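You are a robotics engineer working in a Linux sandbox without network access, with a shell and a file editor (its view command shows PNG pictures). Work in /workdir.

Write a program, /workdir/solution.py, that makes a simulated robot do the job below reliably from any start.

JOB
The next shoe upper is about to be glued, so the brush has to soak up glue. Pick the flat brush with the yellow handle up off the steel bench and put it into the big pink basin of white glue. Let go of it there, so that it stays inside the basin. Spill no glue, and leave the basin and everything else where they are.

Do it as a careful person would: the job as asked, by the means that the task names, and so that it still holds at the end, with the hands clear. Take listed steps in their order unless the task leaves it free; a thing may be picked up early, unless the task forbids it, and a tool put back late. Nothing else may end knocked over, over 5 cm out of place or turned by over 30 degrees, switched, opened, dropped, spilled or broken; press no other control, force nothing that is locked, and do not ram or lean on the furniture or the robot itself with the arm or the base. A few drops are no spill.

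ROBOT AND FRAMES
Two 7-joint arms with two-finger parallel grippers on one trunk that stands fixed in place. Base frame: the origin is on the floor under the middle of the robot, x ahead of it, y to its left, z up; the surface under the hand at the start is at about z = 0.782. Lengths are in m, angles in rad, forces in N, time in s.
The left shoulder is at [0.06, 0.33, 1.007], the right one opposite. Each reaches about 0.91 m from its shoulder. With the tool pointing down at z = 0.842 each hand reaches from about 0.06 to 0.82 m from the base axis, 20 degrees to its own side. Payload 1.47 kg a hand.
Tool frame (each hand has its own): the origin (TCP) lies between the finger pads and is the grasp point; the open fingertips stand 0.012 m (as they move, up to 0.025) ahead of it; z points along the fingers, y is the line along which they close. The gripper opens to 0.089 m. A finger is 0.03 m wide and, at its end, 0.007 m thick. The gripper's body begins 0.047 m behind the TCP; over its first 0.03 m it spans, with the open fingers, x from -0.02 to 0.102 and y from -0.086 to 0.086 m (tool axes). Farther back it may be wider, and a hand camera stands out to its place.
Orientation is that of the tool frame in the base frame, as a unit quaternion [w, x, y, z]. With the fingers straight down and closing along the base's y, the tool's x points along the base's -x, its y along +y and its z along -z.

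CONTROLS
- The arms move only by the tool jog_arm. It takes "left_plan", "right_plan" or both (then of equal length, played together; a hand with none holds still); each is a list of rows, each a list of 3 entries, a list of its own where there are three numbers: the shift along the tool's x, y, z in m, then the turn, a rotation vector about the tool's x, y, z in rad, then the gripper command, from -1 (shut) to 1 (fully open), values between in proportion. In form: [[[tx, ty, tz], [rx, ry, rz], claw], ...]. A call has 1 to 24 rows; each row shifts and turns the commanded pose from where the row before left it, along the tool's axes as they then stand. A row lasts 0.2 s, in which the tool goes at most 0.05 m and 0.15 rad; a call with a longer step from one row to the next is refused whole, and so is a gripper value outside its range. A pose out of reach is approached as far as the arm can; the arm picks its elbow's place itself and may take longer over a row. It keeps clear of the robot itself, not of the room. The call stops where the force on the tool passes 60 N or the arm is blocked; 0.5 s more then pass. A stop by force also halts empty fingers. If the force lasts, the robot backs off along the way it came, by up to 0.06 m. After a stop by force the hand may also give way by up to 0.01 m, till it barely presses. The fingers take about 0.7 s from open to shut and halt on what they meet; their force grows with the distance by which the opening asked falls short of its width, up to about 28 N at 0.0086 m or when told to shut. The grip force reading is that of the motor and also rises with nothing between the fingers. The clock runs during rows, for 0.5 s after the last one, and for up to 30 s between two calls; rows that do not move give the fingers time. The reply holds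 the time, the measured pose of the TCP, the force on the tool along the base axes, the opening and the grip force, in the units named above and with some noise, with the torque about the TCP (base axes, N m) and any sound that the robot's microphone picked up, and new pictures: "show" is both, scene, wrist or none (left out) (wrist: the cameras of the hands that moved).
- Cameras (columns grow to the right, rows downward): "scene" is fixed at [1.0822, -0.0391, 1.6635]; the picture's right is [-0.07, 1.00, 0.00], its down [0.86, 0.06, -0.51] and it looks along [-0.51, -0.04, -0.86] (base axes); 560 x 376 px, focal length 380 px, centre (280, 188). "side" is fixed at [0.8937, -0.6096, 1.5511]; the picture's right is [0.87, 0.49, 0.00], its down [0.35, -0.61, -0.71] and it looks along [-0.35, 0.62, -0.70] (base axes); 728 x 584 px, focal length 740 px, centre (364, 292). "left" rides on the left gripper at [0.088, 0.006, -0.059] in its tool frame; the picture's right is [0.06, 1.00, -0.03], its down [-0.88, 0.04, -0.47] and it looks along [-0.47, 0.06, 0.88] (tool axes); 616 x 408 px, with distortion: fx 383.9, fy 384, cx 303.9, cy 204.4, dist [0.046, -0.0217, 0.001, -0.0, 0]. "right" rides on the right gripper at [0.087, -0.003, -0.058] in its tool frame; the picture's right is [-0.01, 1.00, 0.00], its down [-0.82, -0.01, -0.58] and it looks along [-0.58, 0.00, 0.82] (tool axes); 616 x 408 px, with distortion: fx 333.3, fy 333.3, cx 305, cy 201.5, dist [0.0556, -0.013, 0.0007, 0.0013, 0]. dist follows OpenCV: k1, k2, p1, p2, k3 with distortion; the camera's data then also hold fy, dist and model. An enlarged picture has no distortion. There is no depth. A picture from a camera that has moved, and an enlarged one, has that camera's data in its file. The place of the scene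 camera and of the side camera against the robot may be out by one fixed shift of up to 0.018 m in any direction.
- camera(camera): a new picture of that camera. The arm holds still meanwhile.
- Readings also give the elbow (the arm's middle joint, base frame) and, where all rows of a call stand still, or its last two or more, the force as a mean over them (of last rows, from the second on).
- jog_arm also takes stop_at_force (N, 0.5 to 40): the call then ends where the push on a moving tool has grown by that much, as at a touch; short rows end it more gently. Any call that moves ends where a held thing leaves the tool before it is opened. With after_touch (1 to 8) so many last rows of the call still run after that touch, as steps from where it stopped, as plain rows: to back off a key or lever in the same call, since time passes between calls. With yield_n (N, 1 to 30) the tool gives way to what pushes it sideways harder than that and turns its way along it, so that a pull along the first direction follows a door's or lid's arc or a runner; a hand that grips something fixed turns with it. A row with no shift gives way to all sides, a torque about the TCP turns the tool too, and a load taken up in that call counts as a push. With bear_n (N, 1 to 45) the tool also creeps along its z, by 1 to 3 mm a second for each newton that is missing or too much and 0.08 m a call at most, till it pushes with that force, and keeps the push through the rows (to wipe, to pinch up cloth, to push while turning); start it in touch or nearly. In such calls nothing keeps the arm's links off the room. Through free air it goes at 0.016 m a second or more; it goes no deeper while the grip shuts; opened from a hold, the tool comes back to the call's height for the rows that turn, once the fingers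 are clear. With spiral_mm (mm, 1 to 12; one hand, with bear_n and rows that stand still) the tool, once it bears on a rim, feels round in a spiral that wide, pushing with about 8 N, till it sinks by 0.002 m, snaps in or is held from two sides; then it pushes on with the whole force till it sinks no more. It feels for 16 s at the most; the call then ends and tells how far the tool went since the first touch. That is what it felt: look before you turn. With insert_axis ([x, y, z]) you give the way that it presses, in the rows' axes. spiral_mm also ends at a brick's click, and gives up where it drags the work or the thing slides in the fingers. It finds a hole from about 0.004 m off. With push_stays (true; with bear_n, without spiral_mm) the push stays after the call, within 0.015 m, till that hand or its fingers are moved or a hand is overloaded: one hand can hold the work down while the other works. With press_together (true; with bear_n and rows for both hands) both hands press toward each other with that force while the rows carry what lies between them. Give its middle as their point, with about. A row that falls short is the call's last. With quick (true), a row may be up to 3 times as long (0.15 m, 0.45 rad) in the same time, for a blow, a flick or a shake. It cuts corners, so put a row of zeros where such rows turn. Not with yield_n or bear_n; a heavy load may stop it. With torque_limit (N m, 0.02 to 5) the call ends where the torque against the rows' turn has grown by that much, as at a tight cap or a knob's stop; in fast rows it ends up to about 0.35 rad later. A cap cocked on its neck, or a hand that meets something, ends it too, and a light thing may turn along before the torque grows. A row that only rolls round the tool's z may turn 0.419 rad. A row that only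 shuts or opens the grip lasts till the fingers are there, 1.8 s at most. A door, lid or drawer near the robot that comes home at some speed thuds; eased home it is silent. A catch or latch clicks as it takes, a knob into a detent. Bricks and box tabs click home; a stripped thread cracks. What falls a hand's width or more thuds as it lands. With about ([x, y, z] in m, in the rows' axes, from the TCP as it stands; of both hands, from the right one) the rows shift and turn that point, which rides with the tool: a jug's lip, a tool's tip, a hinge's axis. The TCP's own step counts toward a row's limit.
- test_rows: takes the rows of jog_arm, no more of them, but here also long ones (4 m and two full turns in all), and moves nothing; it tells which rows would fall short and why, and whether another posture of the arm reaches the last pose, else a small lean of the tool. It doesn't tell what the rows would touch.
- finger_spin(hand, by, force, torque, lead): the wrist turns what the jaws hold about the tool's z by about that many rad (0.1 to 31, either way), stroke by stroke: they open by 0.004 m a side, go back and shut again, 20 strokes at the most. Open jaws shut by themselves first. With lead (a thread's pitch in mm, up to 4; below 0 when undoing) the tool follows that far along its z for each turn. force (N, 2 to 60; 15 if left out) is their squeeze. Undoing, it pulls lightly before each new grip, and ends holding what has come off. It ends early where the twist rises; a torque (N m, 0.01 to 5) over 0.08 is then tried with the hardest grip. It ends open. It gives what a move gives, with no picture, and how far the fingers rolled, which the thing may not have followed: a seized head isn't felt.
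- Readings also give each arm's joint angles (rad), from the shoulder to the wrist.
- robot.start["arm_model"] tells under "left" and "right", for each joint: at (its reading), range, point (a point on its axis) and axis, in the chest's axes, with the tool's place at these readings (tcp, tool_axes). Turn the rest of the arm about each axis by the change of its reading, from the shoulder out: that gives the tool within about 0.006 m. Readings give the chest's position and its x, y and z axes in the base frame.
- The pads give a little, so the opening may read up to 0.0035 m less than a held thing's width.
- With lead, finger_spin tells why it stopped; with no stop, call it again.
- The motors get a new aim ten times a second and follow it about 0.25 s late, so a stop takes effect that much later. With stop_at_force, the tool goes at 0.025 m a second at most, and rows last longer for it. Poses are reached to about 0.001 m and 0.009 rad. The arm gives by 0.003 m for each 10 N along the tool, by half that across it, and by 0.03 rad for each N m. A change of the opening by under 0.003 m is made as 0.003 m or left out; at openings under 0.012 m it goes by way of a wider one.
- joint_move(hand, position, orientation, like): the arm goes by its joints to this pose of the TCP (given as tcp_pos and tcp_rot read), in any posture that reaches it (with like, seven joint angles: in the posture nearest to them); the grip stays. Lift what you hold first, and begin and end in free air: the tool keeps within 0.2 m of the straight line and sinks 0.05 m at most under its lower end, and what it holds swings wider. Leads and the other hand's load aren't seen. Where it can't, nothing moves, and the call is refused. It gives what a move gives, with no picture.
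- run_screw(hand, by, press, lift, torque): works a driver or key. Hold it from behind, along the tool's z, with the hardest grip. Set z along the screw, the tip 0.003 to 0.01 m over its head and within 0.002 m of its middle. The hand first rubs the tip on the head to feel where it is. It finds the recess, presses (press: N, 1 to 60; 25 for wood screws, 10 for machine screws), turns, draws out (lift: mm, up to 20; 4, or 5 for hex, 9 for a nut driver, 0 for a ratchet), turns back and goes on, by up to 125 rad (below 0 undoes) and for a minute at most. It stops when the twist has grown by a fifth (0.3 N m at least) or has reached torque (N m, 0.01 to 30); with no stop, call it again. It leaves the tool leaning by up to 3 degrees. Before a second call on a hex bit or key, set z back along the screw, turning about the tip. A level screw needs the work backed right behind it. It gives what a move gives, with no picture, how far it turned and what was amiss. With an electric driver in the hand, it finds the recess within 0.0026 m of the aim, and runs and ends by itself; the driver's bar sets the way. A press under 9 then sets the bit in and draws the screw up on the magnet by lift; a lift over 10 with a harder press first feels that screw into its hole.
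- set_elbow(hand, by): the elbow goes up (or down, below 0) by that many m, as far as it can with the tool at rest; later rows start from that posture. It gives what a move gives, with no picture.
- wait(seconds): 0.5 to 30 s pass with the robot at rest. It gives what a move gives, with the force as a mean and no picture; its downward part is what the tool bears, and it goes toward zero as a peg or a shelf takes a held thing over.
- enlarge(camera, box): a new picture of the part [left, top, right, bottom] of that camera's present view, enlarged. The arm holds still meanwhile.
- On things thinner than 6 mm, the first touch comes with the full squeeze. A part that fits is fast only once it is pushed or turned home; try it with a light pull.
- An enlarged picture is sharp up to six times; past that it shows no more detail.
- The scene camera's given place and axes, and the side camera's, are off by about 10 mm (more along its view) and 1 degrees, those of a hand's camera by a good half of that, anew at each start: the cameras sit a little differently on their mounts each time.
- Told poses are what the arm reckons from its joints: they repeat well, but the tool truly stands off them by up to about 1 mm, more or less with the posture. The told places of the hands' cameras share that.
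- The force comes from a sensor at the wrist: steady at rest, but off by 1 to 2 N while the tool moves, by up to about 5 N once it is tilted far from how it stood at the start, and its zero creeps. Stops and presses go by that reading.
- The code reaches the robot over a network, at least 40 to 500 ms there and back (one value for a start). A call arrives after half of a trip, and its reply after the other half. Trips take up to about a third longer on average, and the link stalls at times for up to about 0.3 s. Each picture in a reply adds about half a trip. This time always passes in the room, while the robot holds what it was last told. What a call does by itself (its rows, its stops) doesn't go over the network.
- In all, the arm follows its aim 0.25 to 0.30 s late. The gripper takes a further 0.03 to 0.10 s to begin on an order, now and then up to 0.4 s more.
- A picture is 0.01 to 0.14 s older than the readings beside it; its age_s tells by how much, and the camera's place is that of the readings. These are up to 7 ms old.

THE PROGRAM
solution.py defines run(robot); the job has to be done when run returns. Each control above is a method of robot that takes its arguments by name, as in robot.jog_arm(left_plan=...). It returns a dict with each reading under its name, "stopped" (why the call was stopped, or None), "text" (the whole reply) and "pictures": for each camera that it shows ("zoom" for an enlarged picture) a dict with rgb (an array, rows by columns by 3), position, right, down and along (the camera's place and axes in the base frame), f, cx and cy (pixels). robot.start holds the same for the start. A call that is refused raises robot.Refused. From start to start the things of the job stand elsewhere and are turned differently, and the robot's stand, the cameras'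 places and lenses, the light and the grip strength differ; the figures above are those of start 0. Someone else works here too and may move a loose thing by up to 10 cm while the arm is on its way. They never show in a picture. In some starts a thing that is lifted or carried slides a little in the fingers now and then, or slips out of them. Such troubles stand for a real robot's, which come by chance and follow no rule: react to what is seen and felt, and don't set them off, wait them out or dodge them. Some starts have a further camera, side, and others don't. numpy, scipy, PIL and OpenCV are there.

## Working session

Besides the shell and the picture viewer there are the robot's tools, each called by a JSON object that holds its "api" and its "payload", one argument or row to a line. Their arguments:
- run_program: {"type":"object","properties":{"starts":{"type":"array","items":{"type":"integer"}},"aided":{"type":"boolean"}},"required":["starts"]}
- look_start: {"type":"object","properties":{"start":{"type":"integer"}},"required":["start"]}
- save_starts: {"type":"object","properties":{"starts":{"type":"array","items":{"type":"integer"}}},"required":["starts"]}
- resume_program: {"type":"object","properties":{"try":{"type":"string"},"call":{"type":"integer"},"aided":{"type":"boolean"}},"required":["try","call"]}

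Start 0 reads:
t: 0.0
left_tcp_pos: [0.382, 0.0865, 1.1161]
left_tcp_rot: [0.0, 0.0, 1.0, 0.0]
left_ft_force: [0.0, 0.0, 0.0]
left_torque: [0.0, 0.0, 0.0]
left_opening: 0.0887
left_grasp_force: 0.0
left_joint angles: [0.794, -0.241, -0.124, 1.864, -0.03, 1.517, -2.466]
left_elbow: [0.0511, 0.3482, 1.3041]
right_tcp_pos: [0.3721, -0.2755, 1.1113]
right_tcp_rot: [0.0, 0.0, 1.0, 0.0]
right_ft_force: [0.0, 0.0, 0.0]
right_torque: [0.0, 0.0, 0.0]
right_opening: 0.0887
right_grasp_force: 0.1
right_joint angles: [1.431, -0.88, -0.719, 2.072, -0.543, 1.773, -2.34]
right_elbow: [0.0659, -0.5326, 1.2238]
chest position: [0.0001, 0.0, 1.0069]
chest axes: [[1.0, 0.0004, 0.0], [-0.0004, 1.0, 0.0], [0.0, 0.0, 1.0]]
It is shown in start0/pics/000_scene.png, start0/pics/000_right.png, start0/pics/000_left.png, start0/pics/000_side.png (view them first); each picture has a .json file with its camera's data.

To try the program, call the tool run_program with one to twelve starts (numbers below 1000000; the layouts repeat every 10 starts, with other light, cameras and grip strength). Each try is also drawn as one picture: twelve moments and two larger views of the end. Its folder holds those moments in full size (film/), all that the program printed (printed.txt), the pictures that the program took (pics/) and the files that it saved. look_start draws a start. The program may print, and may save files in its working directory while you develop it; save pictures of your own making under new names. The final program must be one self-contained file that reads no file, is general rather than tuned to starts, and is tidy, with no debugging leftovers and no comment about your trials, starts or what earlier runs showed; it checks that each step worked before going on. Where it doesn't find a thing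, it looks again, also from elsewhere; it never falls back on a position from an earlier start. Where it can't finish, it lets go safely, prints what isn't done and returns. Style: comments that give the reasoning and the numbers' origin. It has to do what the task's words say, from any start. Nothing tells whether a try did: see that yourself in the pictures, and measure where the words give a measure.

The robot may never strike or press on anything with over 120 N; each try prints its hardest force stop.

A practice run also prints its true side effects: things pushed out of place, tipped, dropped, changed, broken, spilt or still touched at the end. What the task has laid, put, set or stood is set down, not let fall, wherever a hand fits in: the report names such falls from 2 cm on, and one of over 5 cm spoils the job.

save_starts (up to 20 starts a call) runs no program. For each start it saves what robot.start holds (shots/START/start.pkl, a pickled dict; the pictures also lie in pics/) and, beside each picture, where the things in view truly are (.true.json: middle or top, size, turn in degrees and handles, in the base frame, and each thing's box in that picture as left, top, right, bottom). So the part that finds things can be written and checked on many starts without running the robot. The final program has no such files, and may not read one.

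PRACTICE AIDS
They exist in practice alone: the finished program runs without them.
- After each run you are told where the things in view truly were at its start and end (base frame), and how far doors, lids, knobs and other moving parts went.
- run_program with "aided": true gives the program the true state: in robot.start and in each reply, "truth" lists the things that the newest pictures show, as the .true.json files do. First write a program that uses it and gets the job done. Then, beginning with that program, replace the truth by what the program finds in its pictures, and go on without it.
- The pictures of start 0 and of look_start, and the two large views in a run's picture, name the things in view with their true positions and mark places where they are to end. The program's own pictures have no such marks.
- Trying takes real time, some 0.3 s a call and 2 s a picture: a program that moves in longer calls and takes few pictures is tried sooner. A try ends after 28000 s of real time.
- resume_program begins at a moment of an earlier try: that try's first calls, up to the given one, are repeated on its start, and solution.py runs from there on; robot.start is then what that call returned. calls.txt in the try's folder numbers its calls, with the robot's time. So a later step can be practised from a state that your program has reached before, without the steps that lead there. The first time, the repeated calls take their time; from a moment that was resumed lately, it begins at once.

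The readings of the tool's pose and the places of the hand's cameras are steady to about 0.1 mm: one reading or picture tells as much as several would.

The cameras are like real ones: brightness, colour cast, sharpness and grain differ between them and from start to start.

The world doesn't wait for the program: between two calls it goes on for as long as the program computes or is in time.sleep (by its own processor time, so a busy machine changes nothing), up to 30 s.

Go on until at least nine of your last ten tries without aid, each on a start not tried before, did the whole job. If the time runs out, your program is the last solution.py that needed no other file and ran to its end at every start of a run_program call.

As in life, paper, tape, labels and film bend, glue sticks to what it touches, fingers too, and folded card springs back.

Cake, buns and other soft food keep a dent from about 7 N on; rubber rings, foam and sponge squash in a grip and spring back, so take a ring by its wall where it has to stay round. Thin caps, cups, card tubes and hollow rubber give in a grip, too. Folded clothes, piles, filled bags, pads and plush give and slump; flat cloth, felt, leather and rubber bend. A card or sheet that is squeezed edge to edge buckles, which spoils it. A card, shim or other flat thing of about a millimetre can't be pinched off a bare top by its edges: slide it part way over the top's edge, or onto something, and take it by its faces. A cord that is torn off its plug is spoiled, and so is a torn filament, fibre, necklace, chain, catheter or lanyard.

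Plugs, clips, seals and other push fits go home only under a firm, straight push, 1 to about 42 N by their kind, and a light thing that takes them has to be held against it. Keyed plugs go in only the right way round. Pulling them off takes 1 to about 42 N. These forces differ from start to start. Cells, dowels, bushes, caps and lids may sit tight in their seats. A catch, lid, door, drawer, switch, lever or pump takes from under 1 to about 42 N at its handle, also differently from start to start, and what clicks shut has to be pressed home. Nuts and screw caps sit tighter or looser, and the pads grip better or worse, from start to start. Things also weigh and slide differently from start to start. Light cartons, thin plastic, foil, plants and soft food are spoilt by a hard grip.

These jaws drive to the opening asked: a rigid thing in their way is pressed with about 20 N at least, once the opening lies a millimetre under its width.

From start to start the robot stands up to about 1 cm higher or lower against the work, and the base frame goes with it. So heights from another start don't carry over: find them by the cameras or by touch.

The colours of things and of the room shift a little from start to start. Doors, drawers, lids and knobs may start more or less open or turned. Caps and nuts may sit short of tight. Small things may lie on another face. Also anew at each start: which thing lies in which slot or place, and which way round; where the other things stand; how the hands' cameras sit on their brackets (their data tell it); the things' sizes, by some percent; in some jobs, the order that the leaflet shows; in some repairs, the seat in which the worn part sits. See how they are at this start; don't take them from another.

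```bash
cd /workdir; ls -laR . | head -50; cat start0/pics/*.json; nproc; free -g
```

```text
.:
total 16
drwxr-xr-x  4 agent agent 4096 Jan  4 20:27 .
drwxr-xr-x 22 root  root  4096 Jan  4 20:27 ..
drwxr-xr-x  2 agent agent 4096 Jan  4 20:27 pics
drwxr-xr-x  3 agent agent 4096 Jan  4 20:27 start0

./pics:
total 8
drwxr-xr-x 2 agent agent 4096 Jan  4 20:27 .
drwxr-xr-x 4 agent agent 4096 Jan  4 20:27 ..

./start0:
total 12
drwxr-xr-x 3 agent agent 4096 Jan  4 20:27 .
drwxr-xr-x 4 agent agent 4096 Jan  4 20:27 ..
drwxr-xr-x 2 agent agent 4096 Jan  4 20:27 pics

./start0/pics:
total 1508
drwxr-xr-x 2 agent agent   4096 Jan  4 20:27 .
drwxr-xr-x 3 agent agent   4096 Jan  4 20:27 ..
-rw-r--r-- 1 agent agent    268 Jan  1  1970 000_left.json
-rw-r--r-- 1 agent agent 333973 Jan  1  1970 000_left.png
-rw-r--r-- 1 agent agent    274 Jan  1  1970 000_right.json
-rw-r--r-- 1 agent agent 361717 Jan  1  1970 000_right.png
-rw-r--r-- 1 agent agent    198 Jan  1  1970 000_scene.json
-rw-r--r-- 1 agent agent 293884 Jan  1  1970 000_scene.png
-rw-r--r-- 1 agent agent    195 Jan  1  1970 000_side.json
-rw-r--r-- 1 agent agent 520282 Jan  1  1970 000_side.png
{"position": [0.2947, 0.092, 1.174], "right": [-0.0594, 0.9977, 0.0327], "down": [0.8817, 0.0371, 0.4704], "along": [0.468, 0.0568, -0.8818], "f": 383.9, "cx": 303.9, "cy": 204.4, "fy": 384.0, "dist": [0.046, -0.0217, 0.001, -0.0, 0], "model": "radial", "age_s": 0.03}{"position": [0.2846, -0.2792, 1.1701], "right": [0.0068, 1.0, 0.0003], "down": [0.8184, -0.0058, 0.5745], "along": [0.5745, -0.0036, -0.8185], "f": 333.3, "cx": 305.0, "cy": 201.5, "fy": 333.3, "dist": [0.0556, -0.013, 0.0007, 0.0013, 0], "model": "radial", "age_s": 0.019}{"position": [1.0822, -0.0391, 1.6635], "right": [-0.069, 0.9976, 0.0], "down": [0.8558, 0.0592, -0.5139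], "along": [-0.5127, -0.0355, -0.8579], "f": 379.5, "cx": 280.0, "cy": 188.0, "age_s": 0.066}{"position": [0.8937, -0.6096, 1.5511], "right": [0.8692, 0.4945, 0.0], "down": [0.3483, -0.6121, -0.71], "along": [-0.3511, 0.6171, -0.7042], "f": 740.0, "cx": 364.0, "cy": 292.0, "age_s": 0.06}2
               total        used        free      shared  buff/cache   available
Mem:               3           0           3           0           0           3
Swap:              0           0           0
```

View /workdir/start0/pics/000_scene.png

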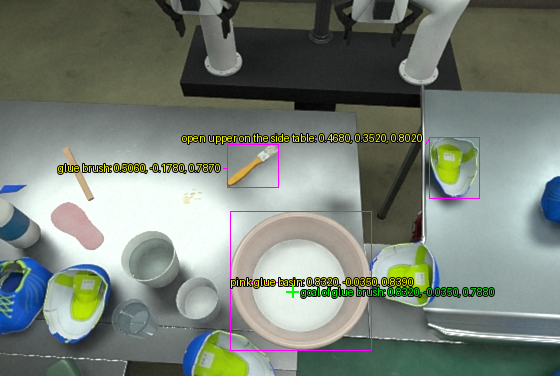

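View /workdir/start0/pics/000_right.png

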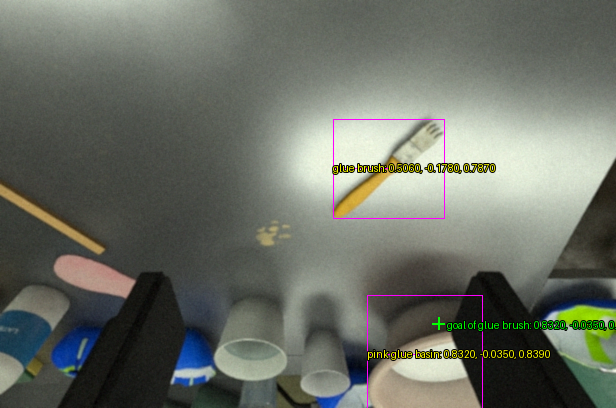

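View /workdir/start0/pics/000_left.png

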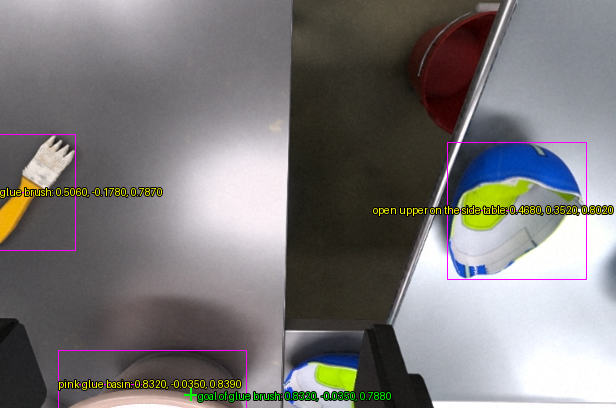

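View /workdir/start0/pics/000_side.png

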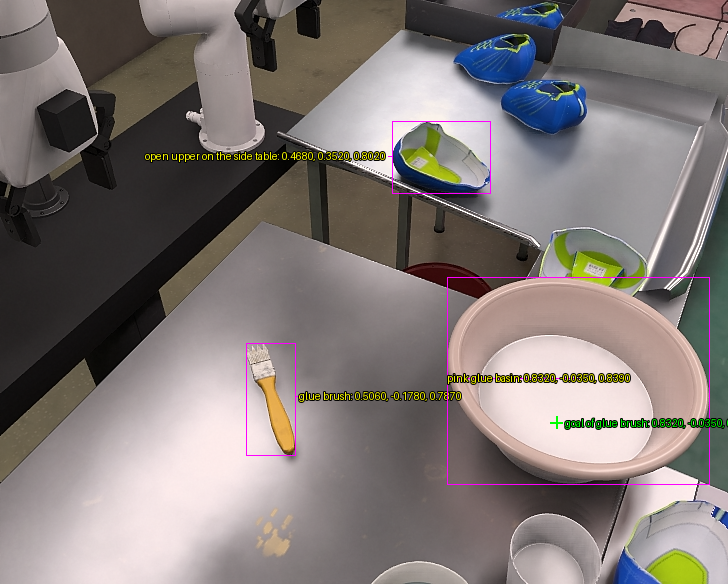

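{"api": "save_starts", "payload": {
  "starts": [0,1,2,3,4,5,6,7,8,9,10,11,12,13,14,15,16,17,18,19]
}}

```text
shots/0: start.pkl, pics/000_scene.true.json, pics/000_right.true.json, pics/000_left.true.json, pics/000_side.true.json
shots/1: start.pkl, pics/000_scene.true.json, pics/000_right.true.json, pics/000_left.true.json, pics/000_side.true.json
shots/2: start.pkl, pics/000_scene.true.json, pics/000_right.true.json, pics/000_left.true.json, pics/000_side.true.json
shots/3: start.pkl, pics/000_scene.true.json, pics/000_right.true.json, pics/000_left.true.json, pics/000_side.true.json
shots/4: start.pkl, pics/000_scene.true.json, pics/000_right.true.json, pics/000_left.true.json, pics/000_side.true.json
shots/5: start.pkl, pics/000_scene.true.json, pics/000_right.true.json, pics/000_left.true.json, pics/000_side.true.json
shots/6: start.pkl, pics/000_scene.true.json, pics/000_right.true.json, pics/000_left.true.json, pics/000_side.true.json
shots/7: start.pkl, pics/000_scene.true.json, pics/000_right.true.json, pics/000_left.true.json, pics/000_side.true.json
shots/8: start.pkl, pics/000_scene.true.json, pics/000_right.true.json, pics/000_left.true.json, pics/000_side.true.json
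shots/9: start.pkl, pics/000_scene.true.json, pics/000_right.true.json, pics/000_left.true.json, pics/000_side.true.json
shots/10: start.pkl, pics/000_scene.true.json, pics/000_right.true.json, pics/000_left.true.json, pics/000_side.true.json
shots/11: start.pkl, pics/000_scene.true.json, pics/000_right.true.json, pics/000_left.true.json, pics/000_side.true.json
shots/12: start.pkl, pics/000_scene.true.json, pics/000_right.true.json, pics/000_left.true.json, pics/000_side.true.json
shots/13: start.pkl, pics/000_scene.true.json, pics/000_right.true.json, pics/000_left.true.json, pics/000_side.true.json
shots/14: start.pkl, pics/000_scene.true.json, pics/000_right.true.json, pics/000_left.true.json, pics/000_side.true.json
shots/15: start.pkl, pics/000_scene.true.json, pics/000_right.true.json, pics/000_left.true.json, pics/000_side.true.json
shots/16: start.pkl, pics/000_scene.true.json, pics/000_right.true.json, pics/000_left.true.json, pics/000_side.true.json
shots/17: start.pkl, pics/000_scene.true.json, pics/000_right.true.json, pics/000_left.true.json, pics/000_side.true.json
shots/18: start.pkl, pics/000_scene.true.json, pics/000_right.true.json, pics/000_left.true.json, pics/000_side.true.json
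shots/19: start.pkl, pics/000_scene.true.json, pics/000_right.true.json, pics/000_left.true.json, pics/000_side.true.json
```

```bash
cd /workdir; ls shots/0 shots/0/pics; for f in shots/0/pics/*.true.json; do echo $f; cat $f; echo; done; python3 -c "
import pickle
s=pickle.load(open('shots/0/start.pkl','rb'))
for k,v in s.items():
    if k=='pictures':
        for c,p in v.items(): print(c,{a:(b if a!='rgb' else b.shape) for a,b in p.items()})
    else: print(k,repr(v))
"
```

```text
shots/0:
pics
start.pkl

shots/0/pics:
000_left.json
000_left.png
000_left.true.json
000_right.json
000_right.png
000_right.true.json
000_scene.json
000_scene.png
000_scene.true.json
000_side.json
000_side.png
000_side.true.json
shots/0/pics/000_left.true.json
{"time_s": 0.0, "things": [{"name": "glue brush", "centre": [0.506, -0.178, 0.787], "size": [0.177, 0.028, 0.012], "yaw": 139.0, "tilt": 0, "foot_top_z": [0.781, 0.793], "box": [-11, 134, 75, 250]}, {"name": "pink glue basin", "centre": [0.832, -0.035, 0.839], "size": [0.286, 0.286, 0.115], "yaw": -89.0, "tilt": 0, "foot_top_z": [0.781, 0.896], "box": [58, 350, 246, 415]}, {"name": "open upper on the side table", "centre": [0.468, 0.352, 0.802], "corners": [[0.575, 0.328, 0.812], [0.568, 0.373, 0.813], [0.422, 0.391, 0.817], [0.421, 0.313, 0.826]], "top_z": 0.861, "box": [447, 142, 586, 279]}]}
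shots/0/pics/000_right.true.json
{"time_s": 0.0, "things": [{"name": "glue brush", "centre": [0.506, -0.178, 0.787], "size": [0.177, 0.028, 0.012], "yaw": 139.0, "tilt": 0, "foot_top_z": [0.781, 0.793], "box": [333, 119, 444, 218]}, {"name": "pink glue basin", "centre": [0.832, -0.035, 0.839], "size": [0.286, 0.286, 0.115], "yaw": -89.0, "tilt": 0, "foot_top_z": [0.781, 0.896], "box": [367, 295, 482, 412]}, {"name": "open upper on the side table", "centre": [0.468, 0.352, 0.802], "corners": [[0.575, 0.328, 0.812], [0.568, 0.373, 0.813], [0.422, 0.391, 0.817], [0.421, 0.313, 0.826]], "top_z": 0.861}]}
shots/0/pics/000_scene.true.json
{"time_s": 0.0, "things": [{"name": "glue brush", "centre": [0.506, -0.178, 0.787], "size": [0.177, 0.028, 0.012], "yaw": 139.0, "tilt": 0, "foot_top_z": [0.781, 0.793], "box": [227, 144, 278, 187]}, {"name": "pink glue basin", "centre": [0.832, -0.035, 0.839], "size": [0.286, 0.286, 0.115], "yaw": -89.0, "tilt": 0, "foot_top_z": [0.781, 0.896], "box": [230, 211, 371, 350]}, {"name": "open upper on the side table", "centre": [0.468, 0.352, 0.802], "corners": [[0.575, 0.328, 0.812], [0.568, 0.373, 0.813], [0.422, 0.391, 0.817], [0.421, 0.313, 0.826]], "top_z": 0.861, "box": [429, 137, 479, 198]}]}
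shots/0/pics/000_side.true.json
{"time_s": 0.0, "things": [{"name": "glue brush", "centre": [0.506, -0.178, 0.787], "size": [0.177, 0.028, 0.012], "yaw": 139.0, "tilt": 0, "foot_top_z": [0.781, 0.793], "box": [246, 343, 295, 455]}, {"name": "pink glue basin", "centre": [0.832, -0.035, 0.839], "size": [0.286, 0.286, 0.115], "yaw": -89.0, "tilt": 0, "foot_top_z": [0.781, 0.896], "box": [447, 277, 709, 484]}, {"name": "open upper on the side table", "centre": [0.468, 0.352, 0.802], "corners": [[0.575, 0.328, 0.812], [0.568, 0.373, 0.813], [0.422, 0.391, 0.817], [0.421, 0.313, 0.826]], "top_z": 0.861, "box": [392, 121, 490, 193]}]}
stopped None
text 't: 0.0\nleft_tcp_pos: [0.382, 0.0865, 1.1161]\nleft_tcp_rot: [0.0, 0.0, 1.0, 0.0]\nleft_ft_force: [0.0, 0.0, 0.0]\nleft_torque: [0.0, 0.0, 0.0]\nleft_opening: 0.0887\nleft_grasp_force: 0.0\nleft_joint angles: [0.794, -0.241, -0.124, 1.864, -0.03, 1.517, -2.466]\nleft_elbow: [0.0511, 0.3482, 1.3041]\nright_tcp_pos: [0.3721, -0.2755, 1.1113]\nright_tcp_rot: [0.0, 0.0, 1.0, 0.0]\nright_ft_force: [0.0, 0.0, 0.0]\nright_torque: [0.0, 0.0, 0.0]\nright_opening: 0.0887\nright_grasp_force: 0.1\nright_joint angles: [1.431, -0.88, -0.719, 2.072, -0.543, 1.773, -2.34]\nright_elbow: [0.0659, -0.5326, 1.2238]\nchest position: [0.0001, 0.0, 1.0069]\nchest axes: [[1.0, 0.0004, 0.0], [-0.0004, 1.0, 0.0], [0.0, 0.0, 1.0]]'
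t 0.0
left_tcp_pos [0.382, 0.0865, 1.1161]
left_tcp_rot [0.0, 0.0, 1.0, 0.0]
left_ft_force [0.0, 0.0, 0.0]
left_torque [0.0, 0.0, 0.0]
left_opening 0.0887
left_grasp_force 0.0
left_joint angles [0.794, -0.241, -0.124, 1.864, -0.03, 1.517, -2.466]
left_elbow [0.0511, 0.3482, 1.3041]
right_tcp_pos [0.3721, -0.2755, 1.1113]
right_tcp_rot [0.0, 0.0, 1.0, 0.0]
right_ft_force [0.0, 0.0, 0.0]
right_torque [0.0, 0.0, 0.0]
right_opening 0.0887
right_grasp_force 0.1
right_joint angles [1.431, -0.88, -0.719, 2.072, -0.543, 1.773, -2.34]
right_elbow [0.0659, -0.5326, 1.2238]
chest position [0.0001, 0.0, 1.0069]
chest axes [[1.0, 0.0004, 0.0], [-0.0004, 1.0, 0.0], [0.0, 0.0, 1.0]]
scene {'position': array([ 1.0822, -0.0391,  1.6635]), 'right': array([-0.069 ,  0.9976,  0.    ]), 'down': array([ 0.8558,  0.0592, -0.5139]), 'along': array([-0.5127, -0.0355, -0.8579]), 'f': 379.5, 'cx': 280.0, 'cy': 188.0, 'age_s': 0.066, 'rgb': (376, 560, 3)}
right {'position': array([ 0.2846, -0.2792,  1.1701]), 'right': array([6.8e-03, 1.0e+00, 3.0e-04]), 'down': array([ 0.8184, -0.0058,  0.5745]), 'along': array([ 0.5745, -0.0036, -0.8185]), 'f': 333.3, 'cx': 305.0, 'cy': 201.5, 'fy': 333.3, 'dist': array([ 0.0556, -0.013 ,  0.0007,  0.0013,  0.    ]), 'model': 'radial', 'age_s': 0.019, 'rgb': (408, 616, 3)}
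left {'position': array([0.2947, 0.092 , 1.174 ]), 'right': array([-0.0594,  0.9977,  0.0327]), 'down': array([0.8817, 0.0371, 0.4704]), 'along': array([ 0.468 ,  0.0568, -0.8818]), 'f': 383.9, 'cx': 303.9, 'cy': 204.4, 'fy': 384.0, 'dist': array([ 0.046 , -0.0217,  0.001 , -0.    ,  0.    ]), 'model': 'radial', 'age_s': 0.03, 'rgb': (408, 616, 3)}
side {'position': array([ 0.8937, -0.6096,  1.5511]), 'right': array([0.8692, 0.4945, 0.    ]), 'down': array([ 0.3483, -0.6121, -0.71  ]), 'along': array([-0.3511,  0.6171, -0.7042]), 'f': 740.0, 'cx': 364.0, 'cy': 292.0, 'age_s': 0.06, 'rgb': (584, 728, 3)}
arm_model {'left': {'at': [0.7943, -0.2412, -0.12444, 1.86401, -0.03019, 1.51687, -2.46615], 'range': [[-3.05433, 3.05433], [-2.02458, 2.05949], [-3.05433, 3.05433], [-0.05236, 3.15905], [-3.05433, 3.05433], [-1.65806, 3.10669], [-3.05433, 3.05433]], 'point': [[0.06, 0.33, 0.0], [0.06, 0.33, 0.0], [0.011, 0.3799, 0.2845], [0.0511, 0.3484, 0.297], [0.3227, 0.1339, 0.3559], [0.3227, 0.1339, 0.3559], [0.3821, 0.0864, 0.2589]], 'axis': [[0.0, 0.0, -1.0], [0.7134, 0.7007, 0.0], [0.1674, -0.1704, -0.9711], [0.6234, 0.7813, -0.0297], [-0.7796, 0.624, 0.0537], [0.6249, 0.7807, 0.0005], [-0.0004, -0.0002, 1.0]], 'slides': [False, False, False, False, False, False, False], 'tcp': [0.3822, 0.0864, 0.1091], 'tool_axes': [[-1.0, -0.0004, -0.0004], [-0.0004, 1.0, 0.0002], [0.0004, 0.0002, -1.0]]}, 'right': {'at': [1.43047, -0.87912, -0.7182, 2.0724, -0.5435, 1.77395, -2.34084], 'range': [[-3.05433, 3.05433], [-2.02458, 2.05949], [-3.05433, 3.05433], [-0.05236, 3.15905], [-3.05433, 3.05433], [-1.65806, 3.10669], [-3.05433, 3.05433]], 'point': [[0.06, -0.33, 0.0], [0.06, -0.33, 0.0], [0.0285, -0.5535, 0.1869], [0.0662, -0.5333, 0.2173], [0.3192, -0.3301, 0.3514], [0.3192, -0.3301, 0.3514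], [0.3721, -0.2755, 0.2544]], 'axis': [[0.0, 0.0, 1.0], [-0.9902, 0.1398, 0.0], [-0.1077, -0.7627, 0.6378], [-0.6869, 0.5208, 0.5068], [0.682, 0.703, 0.2019], [-0.7178, 0.6962, 0.0004], [-0.0002, 0.0004, -1.0]], 'slides': [False, False, False, False, False, False, False], 'tcp': [0.3721, -0.2755, 0.1046], 'tool_axes': [[-1.0, 0.0, 0.0002], [0.0, 1.0, 0.0004], [-0.0002, 0.0004, -1.0]]}}
```

```bash
cd /workdir; python3 -c "
import pickle,json
for i in range(20):
    s=pickle.load(open(f'shots/{i}/start.pkl','rb'))
    t=json.load(open(f'shots/{i}/pics/000_scene.true.json'))
    print(i,list(s['pictures']),s['left_tcp_pos'],s['right_tcp_pos'],s['chest position'])
    print('   ',json.dumps(t)[:900])
"; python3 -c "import cv2,scipy,numpy;print(cv2.__version__,scipy.__version__,numpy.__version__)"; python3 -c "import matplotlib"
```

```text
0 ['scene', 'right', 'left', 'side'] [0.382, 0.0865, 1.1161] [0.3721, -0.2755, 1.1113] [0.0001, 0.0, 1.0069]
    {"time_s": 0.0, "things": [{"name": "glue brush", "centre": [0.506, -0.178, 0.787], "size": [0.177, 0.028, 0.012], "yaw": 139.0, "tilt": 0, "foot_top_z": [0.781, 0.793], "box": [227, 144, 278, 187]}, {"name": "pink glue basin", "centre": [0.832, -0.035, 0.839], "size": [0.286, 0.286, 0.115], "yaw": -89.0, "tilt": 0, "foot_top_z": [0.781, 0.896], "box": [230, 211, 371, 350]}, {"name": "open upper on the side table", "centre": [0.468, 0.352, 0.802], "corners": [[0.575, 0.328, 0.812], [0.568, 0.373, 0.813], [0.422, 0.391, 0.817], [0.421, 0.313, 0.826]], "top_z": 0.861, "box": [429, 137, 479, 198]}]}
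1 ['scene', 'right', 'left', 'side'] [0.3574, 0.1605, 1.199] [0.3532, -0.1712, 1.1399] [0.0001, 0.0001, 1.007]
    {"time_s": 0.0, "things": [{"name": "glue brush", "centre": [0.541, -0.003, 0.78], "size": [0.177, 0.028, 0.012], "yaw": 23.0, "tilt": 0, "foot_top_z": [0.774, 0.786], "box": [279, 255, 358, 306]}, {"name": "pink glue basin", "centre": [0.887, -0.073, 0.831], "size": [0.286, 0.286, 0.115], "yaw": -91.0, "tilt": 0, "foot_top_z": [0.774, 0.889], "box": [44, 186, 207, 318]}]}
2 ['scene', 'right', 'left', 'side'] [0.3191, 0.0313, 1.1672] [0.3257, -0.2154, 1.1636] [-0.0001, -0.0001, 1.007]
    {"time_s": 0.0, "things": [{"name": "glue brush", "centre": [0.652, -0.27, 0.789], "size": [0.177, 0.028, 0.012], "yaw": -78.0, "tilt": 0, "foot_top_z": [0.783, 0.795], "box": [243, 181, 280, 230]}, {"name": "pink glue basin", "centre": [0.861, -0.127, 0.84], "size": [0.286, 0.286, 0.115], "yaw": -93.0, "tilt": 0, "foot_top_z": [0.783, 0.898], "box": [131, 202, 254, 311]}]}
3 ['scene', 'right', 'left', 'side'] [0.3193, 0.0275, 1.1426] [0.3227, -0.2217, 1.2075] [-0.0001, 0.0001, 1.0069]
    {"time_s": 0.0, "things": [{"name": "glue brush", "centre": [0.557, -0.215, 0.78], "size": [0.177, 0.028, 0.012], "yaw": 138.0, "tilt": 0, "foot_top_z": [0.774, 0.786], "box": [222, 238, 269, 287]}, {"name": "pink glue basin", "centre": [0.842, -0.127, 0.832], "size": [0.286, 0.286, 0.115], "yaw": -92.0, "tilt": 0, "foot_top_z": [0.774, 0.889], "box": [310, 180, 434, 279]}]}
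4 ['scene', 'right', 'left', 'side'] [0.3843, 0.076, 1.1688] [0.2954, -0.2571, 1.1996] [0.0001, 0.0001, 1.007]
    {"time_s": 0.0, "things": [{"name": "glue brush", "centre": [0.605, -0.329, 0.788], "size": [0.177, 0.028, 0.012], "yaw": 28.0, "tilt": 0, "foot_top_z": [0.782, 0.794], "box": [199, 209, 231, 269]}, {"name": "pink glue basin", "centre": [0.81, -0.106, 0.84], "size": [0.286, 0.286, 0.115], "yaw": -92.0, "tilt": 0, "foot_top_z": [0.782, 0.897], "box": [122, 268, 301, 376]}, {"name": "open upper on the side table", "centre": [0.467, 0.3, 0.803], "corners": [[0.573, 0.27, 0.813], [0.568, 0.315, 0.814], [0.423, 0.341, 0.818], [0.418, 0.263, 0.827]], "top_z": 0.862, "box": [480, 324, 560, 376]}]}
5 ['scene', 'right', 'left', 'side'] [0.377, 0.1062, 1.2062] [0.3324, -0.2062, 1.1274] [0.0, -0.0, 1.0069]
    {"time_s": 0.0, "things": [{"name": "glue brush", "centre": [0.531, -0.153, 0.794], "size": [0.177, 0.028, 0.012], "yaw": 169.0, "tilt": 0, "foot_top_z": [0.788, 0.8], "box": [177, 297, 272, 331]}, {"name": "pink glue basin", "centre": [0.841, -0.087, 0.846], "size": [0.286, 0.286, 0.115], "yaw": -90.0, "tilt": 0, "foot_top_z": [0.788, 0.903], "box": [323, 211, 498, 346]}]}
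6 ['scene', 'right', 'left', 'side'] [0.3851, 0.0724, 1.1463] [0.3389, -0.196, 1.1897] [0.0002, 0.0, 1.0069]
    {"time_s": 0.0, "things": [{"name": "glue brush", "centre": [0.63, -0.196, 0.781], "size": [0.177, 0.028, 0.012], "yaw": 102.0, "tilt": 0, "foot_top_z": [0.775, 0.787], "box": [233, 251, 294, 303]}, {"name": "pink glue basin", "centre": [0.856, -0.056, 0.832], "size": [0.286, 0.286, 0.115], "yaw": -90.0, "tilt": 0, "foot_top_z": [0.775, 0.89], "box": [52, 255, 258, 376]}]}
7 ['scene', 'right', 'left', 'side'] [0.3602, 0.1537, 1.2062] [0.3572, -0.1606, 1.1712] [0.0001, -0.0, 1.0071]
    {"time_s": 0.0, "things": [{"name": "glue brush", "centre": [0.633, -0.046, 0.79], "size": [0.177, 0.028, 0.012], "yaw": 106.0, "tilt": 0, "foot_top_z": [0.784, 0.796], "box": [269, 206, 302, 256]}, {"name": "pink glue basin", "centre": [0.87, 0.005, 0.841], "size": [0.286, 0.286, 0.115], "yaw": -83.0, "tilt": 0, "foot_top_z": [0.784, 0.899], "box": [312, 207, 430, 318]}]}
8 ['scene', 'right', 'left', 'side'] [0.3718, 0.1245, 1.171] [0.36, -0.1532, 1.1318] [0.0001, -0.0002, 1.007]
    {"time_s": 0.0, "things": [{"name": "glue brush", "centre": [0.549, 0.021, 0.784], "size": [0.177, 0.028, 0.012], "yaw": -80.0, "tilt": 0, "foot_top_z": [0.778, 0.79], "box": [214, 230, 231, 301]}, {"name": "pink glue basin", "centre": [0.896, 0.004, 0.836], "size": [0.286, 0.286, 0.115], "yaw": -84.0, "tilt": 0, "foot_top_z": [0.778, 0.893], "box": [328, 201, 496, 335]}]}
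9 ['scene', 'right', 'left', 'side'] [0.3495, 0.1779, 1.1233] [0.3561, -0.1624, 1.1422] [0.0001, 0.0, 1.007]
    {"time_s": 0.0, "things": [{"name": "glue brush", "centre": [0.599, 0.044, 0.794], "size": [0.177, 0.028, 0.012], "yaw": -64.0, "tilt": 0, "foot_top_z": [0.788, 0.8], "box": [258, 206, 279, 259]}, {"name": "pink glue basin", "centre": [0.827, -0.012, 0.846], "size": [0.286, 0.286, 0.115], "yaw": -89.0, "tilt": 0, "foot_top_z": [0.788, 0.903], "box": [295, 192, 422, 296]}, {"name": "open upper on the side table", "centre": [0.461, 0.373, 0.809], "corners": [[0.568, 0.349, 0.819], [0.561, 0.394, 0.82], [0.414, 0.412, 0.824], [0.414, 0.333, 0.833]], "top_z": 0.868, "box": [228, 117, 285, 155]}]}
10 ['scene', 'right', 'left', 'side'] [0.3764, 0.1092, 1.2141] [0.3244, -0.2204, 1.2077] [0.0001, 0.0002, 1.0071]
    {"time_s": 0.0, "things": [{"name": "glue brush", "centre": [0.506, -0.178, 0.787], "size": [0.177, 0.028, 0.012], "yaw": 139.0, "tilt": 0, "foot_top_z": [0.781, 0.793], "box": [230, 204, 240, 259]}, {"name": "pink glue basin", "centre": [0.832, -0.035, 0.839], "size": [0.286, 0.286, 0.115], "yaw": -89.0, "tilt": 0, "foot_top_z": [0.781, 0.896], "box": [305, 206, 426, 318]}]}
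11 ['scene', 'right', 'left', 'side'] [0.3658, 0.1388, 1.106] [0.3519, -0.1719, 1.2054] [0.0, -0.0, 1.007]
    {"time_s": 0.0, "things": [{"name": "glue brush", "centre": [0.541, -0.003, 0.78], "size": [0.177, 0.028, 0.012], "yaw": 23.0, "tilt": 0, "foot_top_z": [0.774, 0.786], "box": [196, 213, 282, 236]}, {"name": "pink glue basin", "centre": [0.887, -0.073, 0.831], "size": [0.286, 0.286, 0.115], "yaw": -91.0, "tilt": 0, "foot_top_z": [0.774, 0.889], "box": [339, 187, 507, 327]}, {"name": "open upper on the side table", "centre": [0.539, 0.329, 0.795], "corners": [[0.645, 0.3, 0.804], [0.64, 0.345, 0.806], [0.494, 0.369, 0.81], [0.49, 0.291, 0.818]], "top_z": 0.853, "box": [243, 86, 312, 134]}]}
12 ['scene', 'right', 'left', 'side'] [0.3863, 0.0629, 1.1419] [0.3489, -0.3037, 1.1316] [0.0001, -0.0, 1.0071]
    {"time_s": 0.0, "things": [{"name": "glue brush", "centre": [0.652, -0.27, 0.789], "size": [0.177, 0.028, 0.012], "yaw": -78.0, "tilt": 0, "foot_top_z": [0.783, 0.795], "box": [281, 249, 297, 330]}, {"name": "pink glue basin", "centre": [0.861, -0.127, 0.84], "size": [0.286, 0.286, 0.115], "yaw": -93.0, "tilt": 0, "foot_top_z": [0.783, 0.898], "box": [334, 160, 489, 280]}, {"name": "open upper on the side table", "centre": [0.526, 0.285, 0.803], "corners": [[0.631, 0.253, 0.813], [0.627, 0.298, 0.815], [0.483, 0.328, 0.818], [0.476, 0.249, 0.827]], "top_z": 0.862, "box": [256, 80, 318, 122]}]}
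13 ['scene', 'right', 'left', 'side'] [0.3873, 0.0583, 1.1949] [0.3321, -0.2088, 1.1791] [-0.0, 0.0001, 1.007]
    {"time_s": 0.0, "things": [{"name": "glue brush", "centre": [0.557, -0.215, 0.78], "size": [0.177, 0.028, 0.012], "yaw": 138.0, "tilt": 0, "foot_top_z": [0.774, 0.786], "box": [247, 254, 337, 268]}, {"name": "pink glue basin", "centre": [0.842, -0.127, 0.832], "size": [0.286, 0.286, 0.115], "yaw": -92.0, "tilt": 0, "foot_top_z": [0.774, 0.889], "box": [94, 269, 292, 376]}]}
14 ['scene', 'right', 'left', 'side'] [0.3201, 0.0141, 1.1993] [0.3266, -0.3286, 1.1867] [0.0001, 0.0001, 1.007]
    {"time_s": 0.0, "things": [{"name": "glue brush", "centre": [0.605, -0.329, 0.788], "size": [0.177, 0.028, 0.012], "yaw": 28.0, "tilt": 0, "foot_top_z": [0.782, 0.794], "box": [218, 291, 311, 327]}, {"name": "pink glue basin", "centre": [0.81, -0.106, 0.84], "size": [0.286, 0.286, 0.115], "yaw": -92.0, "tilt": 0, "foot_top_z": [0.782, 0.897], "box": [311, 161, 452, 268]}]}
15 ['scene', 'right', 'left', 'side'] [0.3815, 0.0866, 1.1712] [0.3181, -0.2284, 1.1852] [-0.0002, 0.0001, 1.0069]
    {"time_s": 0.0, "things": [{"name": "glue brush", "centre": [0.531, -0.153, 0.794], "size": [0.177, 0.028, 0.012], "yaw": 169.0, "tilt": 0, "foot_top_z": [0.788, 0.8], "box": [263, 205, 315, 245]}, {"name": "pink glue basin", "centre": [0.841, -0.087, 0.846], "size": [0.286, 0.286, 0.115], "yaw": -90.0, "tilt": 0, "foot_top_z": [0.788, 0.903], "box": [164, 247, 293, 366]}, {"name": "open upper on the side table", "centre": [0.484, 0.307, 0.809], "corners": [[0.591, 0.281, 0.819], [0.585, 0.326, 0.82], [0.439, 0.347, 0.824], [0.437, 0.269, 0.833]], "top_z": 0.868, "box": [422, 272, 483, 338]}]}
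16 ['scene', 'right', 'left', 'side'] [0.3169, 0.0463, 1.1731] [0.3312, -0.2088, 1.1327] [0.0, -0.0, 1.007]
    {"time_s": 0.0, "things": [{"name": "glue brush", "centre": [0.63, -0.196, 0.781], "size": [0.177, 0.028, 0.012], "yaw": 102.0, "tilt": 0, "foot_top_z": [0.775, 0.787], "box": [223, 248, 302, 288]}, {"name": "pink glue basin", "centre": [0.856, -0.056, 0.832], "size": [0.286, 0.286, 0.115], "yaw": -90.0, "tilt": 0, "foot_top_z": [0.775, 0.89], "box": [116, 270, 316, 376]}]}
17 ['scene', 'right', 'left', 'side'] [0.3574, 0.16, 1.118] [0.3598, -0.1545, 1.1487] [0.0002, 0.0003, 1.0071]
    {"time_s": 0.0, "things": [{"name": "glue brush", "centre": [0.633, -0.046, 0.79], "size": [0.177, 0.028, 0.012], "yaw": 106.0, "tilt": 0, "foot_top_z": [0.784, 0.796], "box": [259, 244, 291, 323]}, {"name": "pink glue basin", "centre": [0.87, 0.005, 0.841], "size": [0.286, 0.286, 0.115], "yaw": -83.0, "tilt": 0, "foot_top_z": [0.784, 0.899], "box": [327, 171, 490, 299]}, {"name": "open upper on the side table", "centre": [0.471, 0.357, 0.804], "corners": [[0.58, 0.342, 0.814], [0.569, 0.386, 0.816], [0.421, 0.391, 0.819], [0.428, 0.313, 0.828]], "top_z": 0.863, "box": [187, 112, 258, 156]}]}
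18 ['scene', 'right', 'left', 'side'] [0.3679, 0.1355, 1.1869] [0.3666, -0.1364, 1.1357] [0.0001, -0.0001, 1.0071]
    {"time_s": 0.0, "things": [{"name": "glue brush", "centre": [0.549, 0.021, 0.784], "size": [0.177, 0.028, 0.012], "yaw": -80.0, "tilt": 0, "foot_top_z": [0.778, 0.79], "box": [292, 219, 368, 272]}, {"name": "pink glue basin", "centre": [0.896, 0.004, 0.836], "size": [0.286, 0.286, 0.115], "yaw": -84.0, "tilt": 0, "foot_top_z": [0.778, 0.893], "box": [83, 248, 264, 376]}]}
19 ['scene', 'right', 'left', 'side'] [0.3517, 0.1727, 1.1724] [0.3481, -0.1796, 1.1722] [-0.0, 0.0, 1.007]
    {"time_s": 0.0, "things": [{"name": "glue brush", "centre": [0.599, 0.044, 0.794], "size": [0.177, 0.028, 0.012], "yaw": -64.0, "tilt": 0, "foot_top_z": [0.788, 0.8], "box": [268, 206, 285, 253]}, {"name": "pink glue basin", "centre": [0.827, -0.012, 0.846], "size": [0.286, 0.286, 0.115], "yaw": -89.0, "tilt": 0, "foot_top_z": [0.788, 0.903], "box": [300, 191, 427, 291]}, {"name": "open upper on the side table", "centre": [0.461, 0.373, 0.809], "corners": [[0.568, 0.349, 0.819], [0.561, 0.394, 0.82], [0.414, 0.412, 0.824], [0.414, 0.333, 0.833]], "top_z": 0.868, "box": [245, 125, 300, 162]}]}
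4.12.0 1.16.1 2.3.5Traceback (most recent call last):
  File "<string>", line 1, in <module>
    import matplotlib
ModuleNotFoundError: No module named 'matplotlib'
```

```bash
cd /workdir; mkdir -p dev; cat > dev/mont.py <<'E'
import pickle,sys,numpy as np,cv2
from PIL import Image
def mont(ims,cols,w,labels=None):
    h=int(w*max(i.shape[0]/i.shape[1] for i in ims))
    rows=(len(ims)+cols-1)//cols
    M=np.zeros((rows*h,cols*w,3),np.uint8)
    for k,i in enumerate(ims):
        hh=int(w*i.shape[0]/i.shape[1])
        r=cv2.resize(i,(w,hh),interpolation=cv2.INTER_AREA)
        if labels: cv2.putText(r,str(labels[k]),(3,16),0,0.55,(255,0,0),2)
        M[k//cols*h:k//cols*h+hh,k%cols*w:k%cols*w+w]=r
    return M
if __name__=='__main__':
    cam=sys.argv[1]; ids=eval(sys.argv[2]); 
    S=[(i,pickle.load(open(f'shots/{i}/start.pkl','rb'))) for i in ids]
    S=[(i,s) for i,s in S if cam in s['pictures']]
    Image.fromarray(mont([s['pictures'][cam]['rgb'] for i,s in S],4,450,[i for i,s in S])).save(sys.argv[3])
E
python3 dev/mont.py scene "range(1,17)" dev/m_scene.png; python3 dev/mont.py right "range(1,13)" dev/m_right.png;python3 dev/mont.py side "range(1,13)" dev/m_side.png
python3 -c "
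import pickle,json,numpy as np
for i in range(20):
    s=pickle.load(open(f'shots/{i}/start.pkl','rb'))
    print(i,*[(c,p['position'].round(2).tolist(),p['f'],p['rgb'].shape[:2]) for c,p in s['pictures'].items() if c in ('scene','side')], *[(c,(p['position']-s[c+'_tcp_pos']).round(3).tolist(),p['along'].round(2).tolist(),p['f']) for c,p in s['pictures'].items() if c in ('right',)])
"
```

```text
0 ('scene', [1.08, -0.04, 1.66], 379.5, (376, 560)) ('side', [0.89, -0.61, 1.55], 740.0, (584, 728)) ('right', [-0.087, -0.004, 0.059], [0.57, -0.0, -0.82], 333.3)
1 ('scene', [0.71, 0.51, 1.65], 514.9, (376, 560)) ('side', [0.89, -0.76, 1.91], 802.3, (584, 728)) ('right', [-0.084, 0.005, 0.059], [0.52, -0.01, -0.85], 380.4)
2 ('scene', [0.83, 0.52, 1.96], 516.5, (376, 560)) ('side', [1.06, -0.47, 1.68], 541.0, (584, 728)) ('right', [-0.084, 0.002, 0.06], [0.56, -0.02, -0.83], 405.7)
3 ('scene', [0.77, -0.99, 1.78], 516.5, (376, 560)) ('side', [0.56, 0.47, 1.54], 736.2, (584, 728)) ('right', [-0.092, 0.005, 0.057], [0.5, -0.02, -0.87], 396.5)
4 ('scene', [1.02, 0.23, 1.6], 461.6, (376, 560)) ('side', [-0.04, -0.81, 1.71], 802.3, (584, 728)) ('right', [-0.092, -0.004, 0.057], [0.47, 0.07, -0.88], 368.4)
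5 ('scene', [0.73, -0.73, 1.48], 505.1, (376, 560)) ('side', [1.21, 0.71, 1.68], 802.3, (584, 728)) ('right', [-0.088, 0.001, 0.063], [0.5, 0.02, -0.86], 326.7)
6 ('scene', [0.95, 0.53, 1.41], 516.5, (376, 560)) ('side', [1.15, -0.61, 1.41], 693.5, (584, 728)) ('right', [-0.088, -0.007, 0.056], [0.51, 0.02, -0.86], 384.3)
7 ('scene', [0.93, -0.38, 1.67], 334.1, (376, 560)) ('side', [0.79, 0.59, 1.57], 659.1, (584, 728)) ('right', [-0.094, 0.001, 0.058], [0.46, 0.06, -0.89], 405.3)
8 ('scene', [0.76, -0.61, 1.57], 491.5, (376, 560)) ('side', [0.82, 0.59, 1.57], 672.2, (584, 728)) ('right', [-0.094, 0.003, 0.063], [0.51, -0.04, -0.86], 386.2)
9 ('scene', [0.81, -0.81, 1.79], 516.5, (376, 560)) ('side', [0.94, 0.41, 1.64], 684.6, (584, 728)) ('right', [-0.087, 0.005, 0.059], [0.49, -0.0, -0.87], 399.8)
10 ('scene', [0.94, -0.44, 1.65], 340.3, (376, 560)) ('side', [1.05, 0.78, 1.67], 802.3, (584, 728)) ('right', [-0.096, -0.002, 0.062], [0.5, -0.03, -0.87], 349.7)
11 ('scene', [0.72, -0.6, 1.62], 497.0, (376, 560)) ('side', [0.6, 0.52, 1.62], 786.0, (584, 728)) ('right', [-0.087, -0.0, 0.059], [0.53, -0.01, -0.85], 361.4)
12 ('scene', [0.74, -0.73, 1.57], 461.1, (376, 560)) ('side', [0.84, 0.42, 1.55], 666.1, (584, 728)) ('right', [-0.093, 0.001, 0.06], [0.51, 0.04, -0.86], 344.8)
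13 ('scene', [1.06, 0.3, 1.54], 516.5, (376, 560)) ('side', [0.86, -0.61, 1.59], 584.2, (584, 728)) ('right', [-0.094, 0.004, 0.061], [0.51, 0.02, -0.86], 379.3)
14 ('scene', [0.68, -0.84, 1.5], 438.5, (376, 560)) ('side', [0.98, 0.23, 1.64], 732.6, (584, 728)) ('right', [-0.092, -0.004, 0.062], [0.52, 0.0, -0.85], 403.1)
15 ('scene', [1.2, 0.35, 1.94], 516.5, (376, 560)) ('side', [1.05, -0.64, 1.94], 798.6, (584, 728)) ('right', [-0.094, 0.003, 0.059], [0.5, 0.02, -0.87], 347.0)
16 ('scene', [1.13, 0.36, 1.5], 516.5, (376, 560)) ('side', [0.9, -0.71, 1.5], 730.7, (584, 728)) ('right', [-0.088, -0.007, 0.06], [0.58, 0.03, -0.81], 394.3)
17 ('scene', [0.66, -0.59, 1.54], 481.8, (376, 560)) ('side', [1.29, -0.26, 1.47], 602.6, (584, 728)) ('right', [-0.092, -0.006, 0.06], [0.45, -0.02, -0.89], 316.4)
18 ('scene', [1.01, 0.35, 1.68], 516.5, (376, 560)) ('side', [0.92, -0.58, 1.55], 691.4, (584, 728)) ('right', [-0.091, -0.007, 0.063], [0.48, 0.03, -0.88], 338.3)
19 ('scene', [0.89, -0.9, 1.7], 516.5, (376, 560)) ('side', [0.74, 0.65, 1.5], 703.9, (584, 728)) ('right', [-0.092, -0.002, 0.059], [0.47, 0.06, -0.88], 330.2)
```

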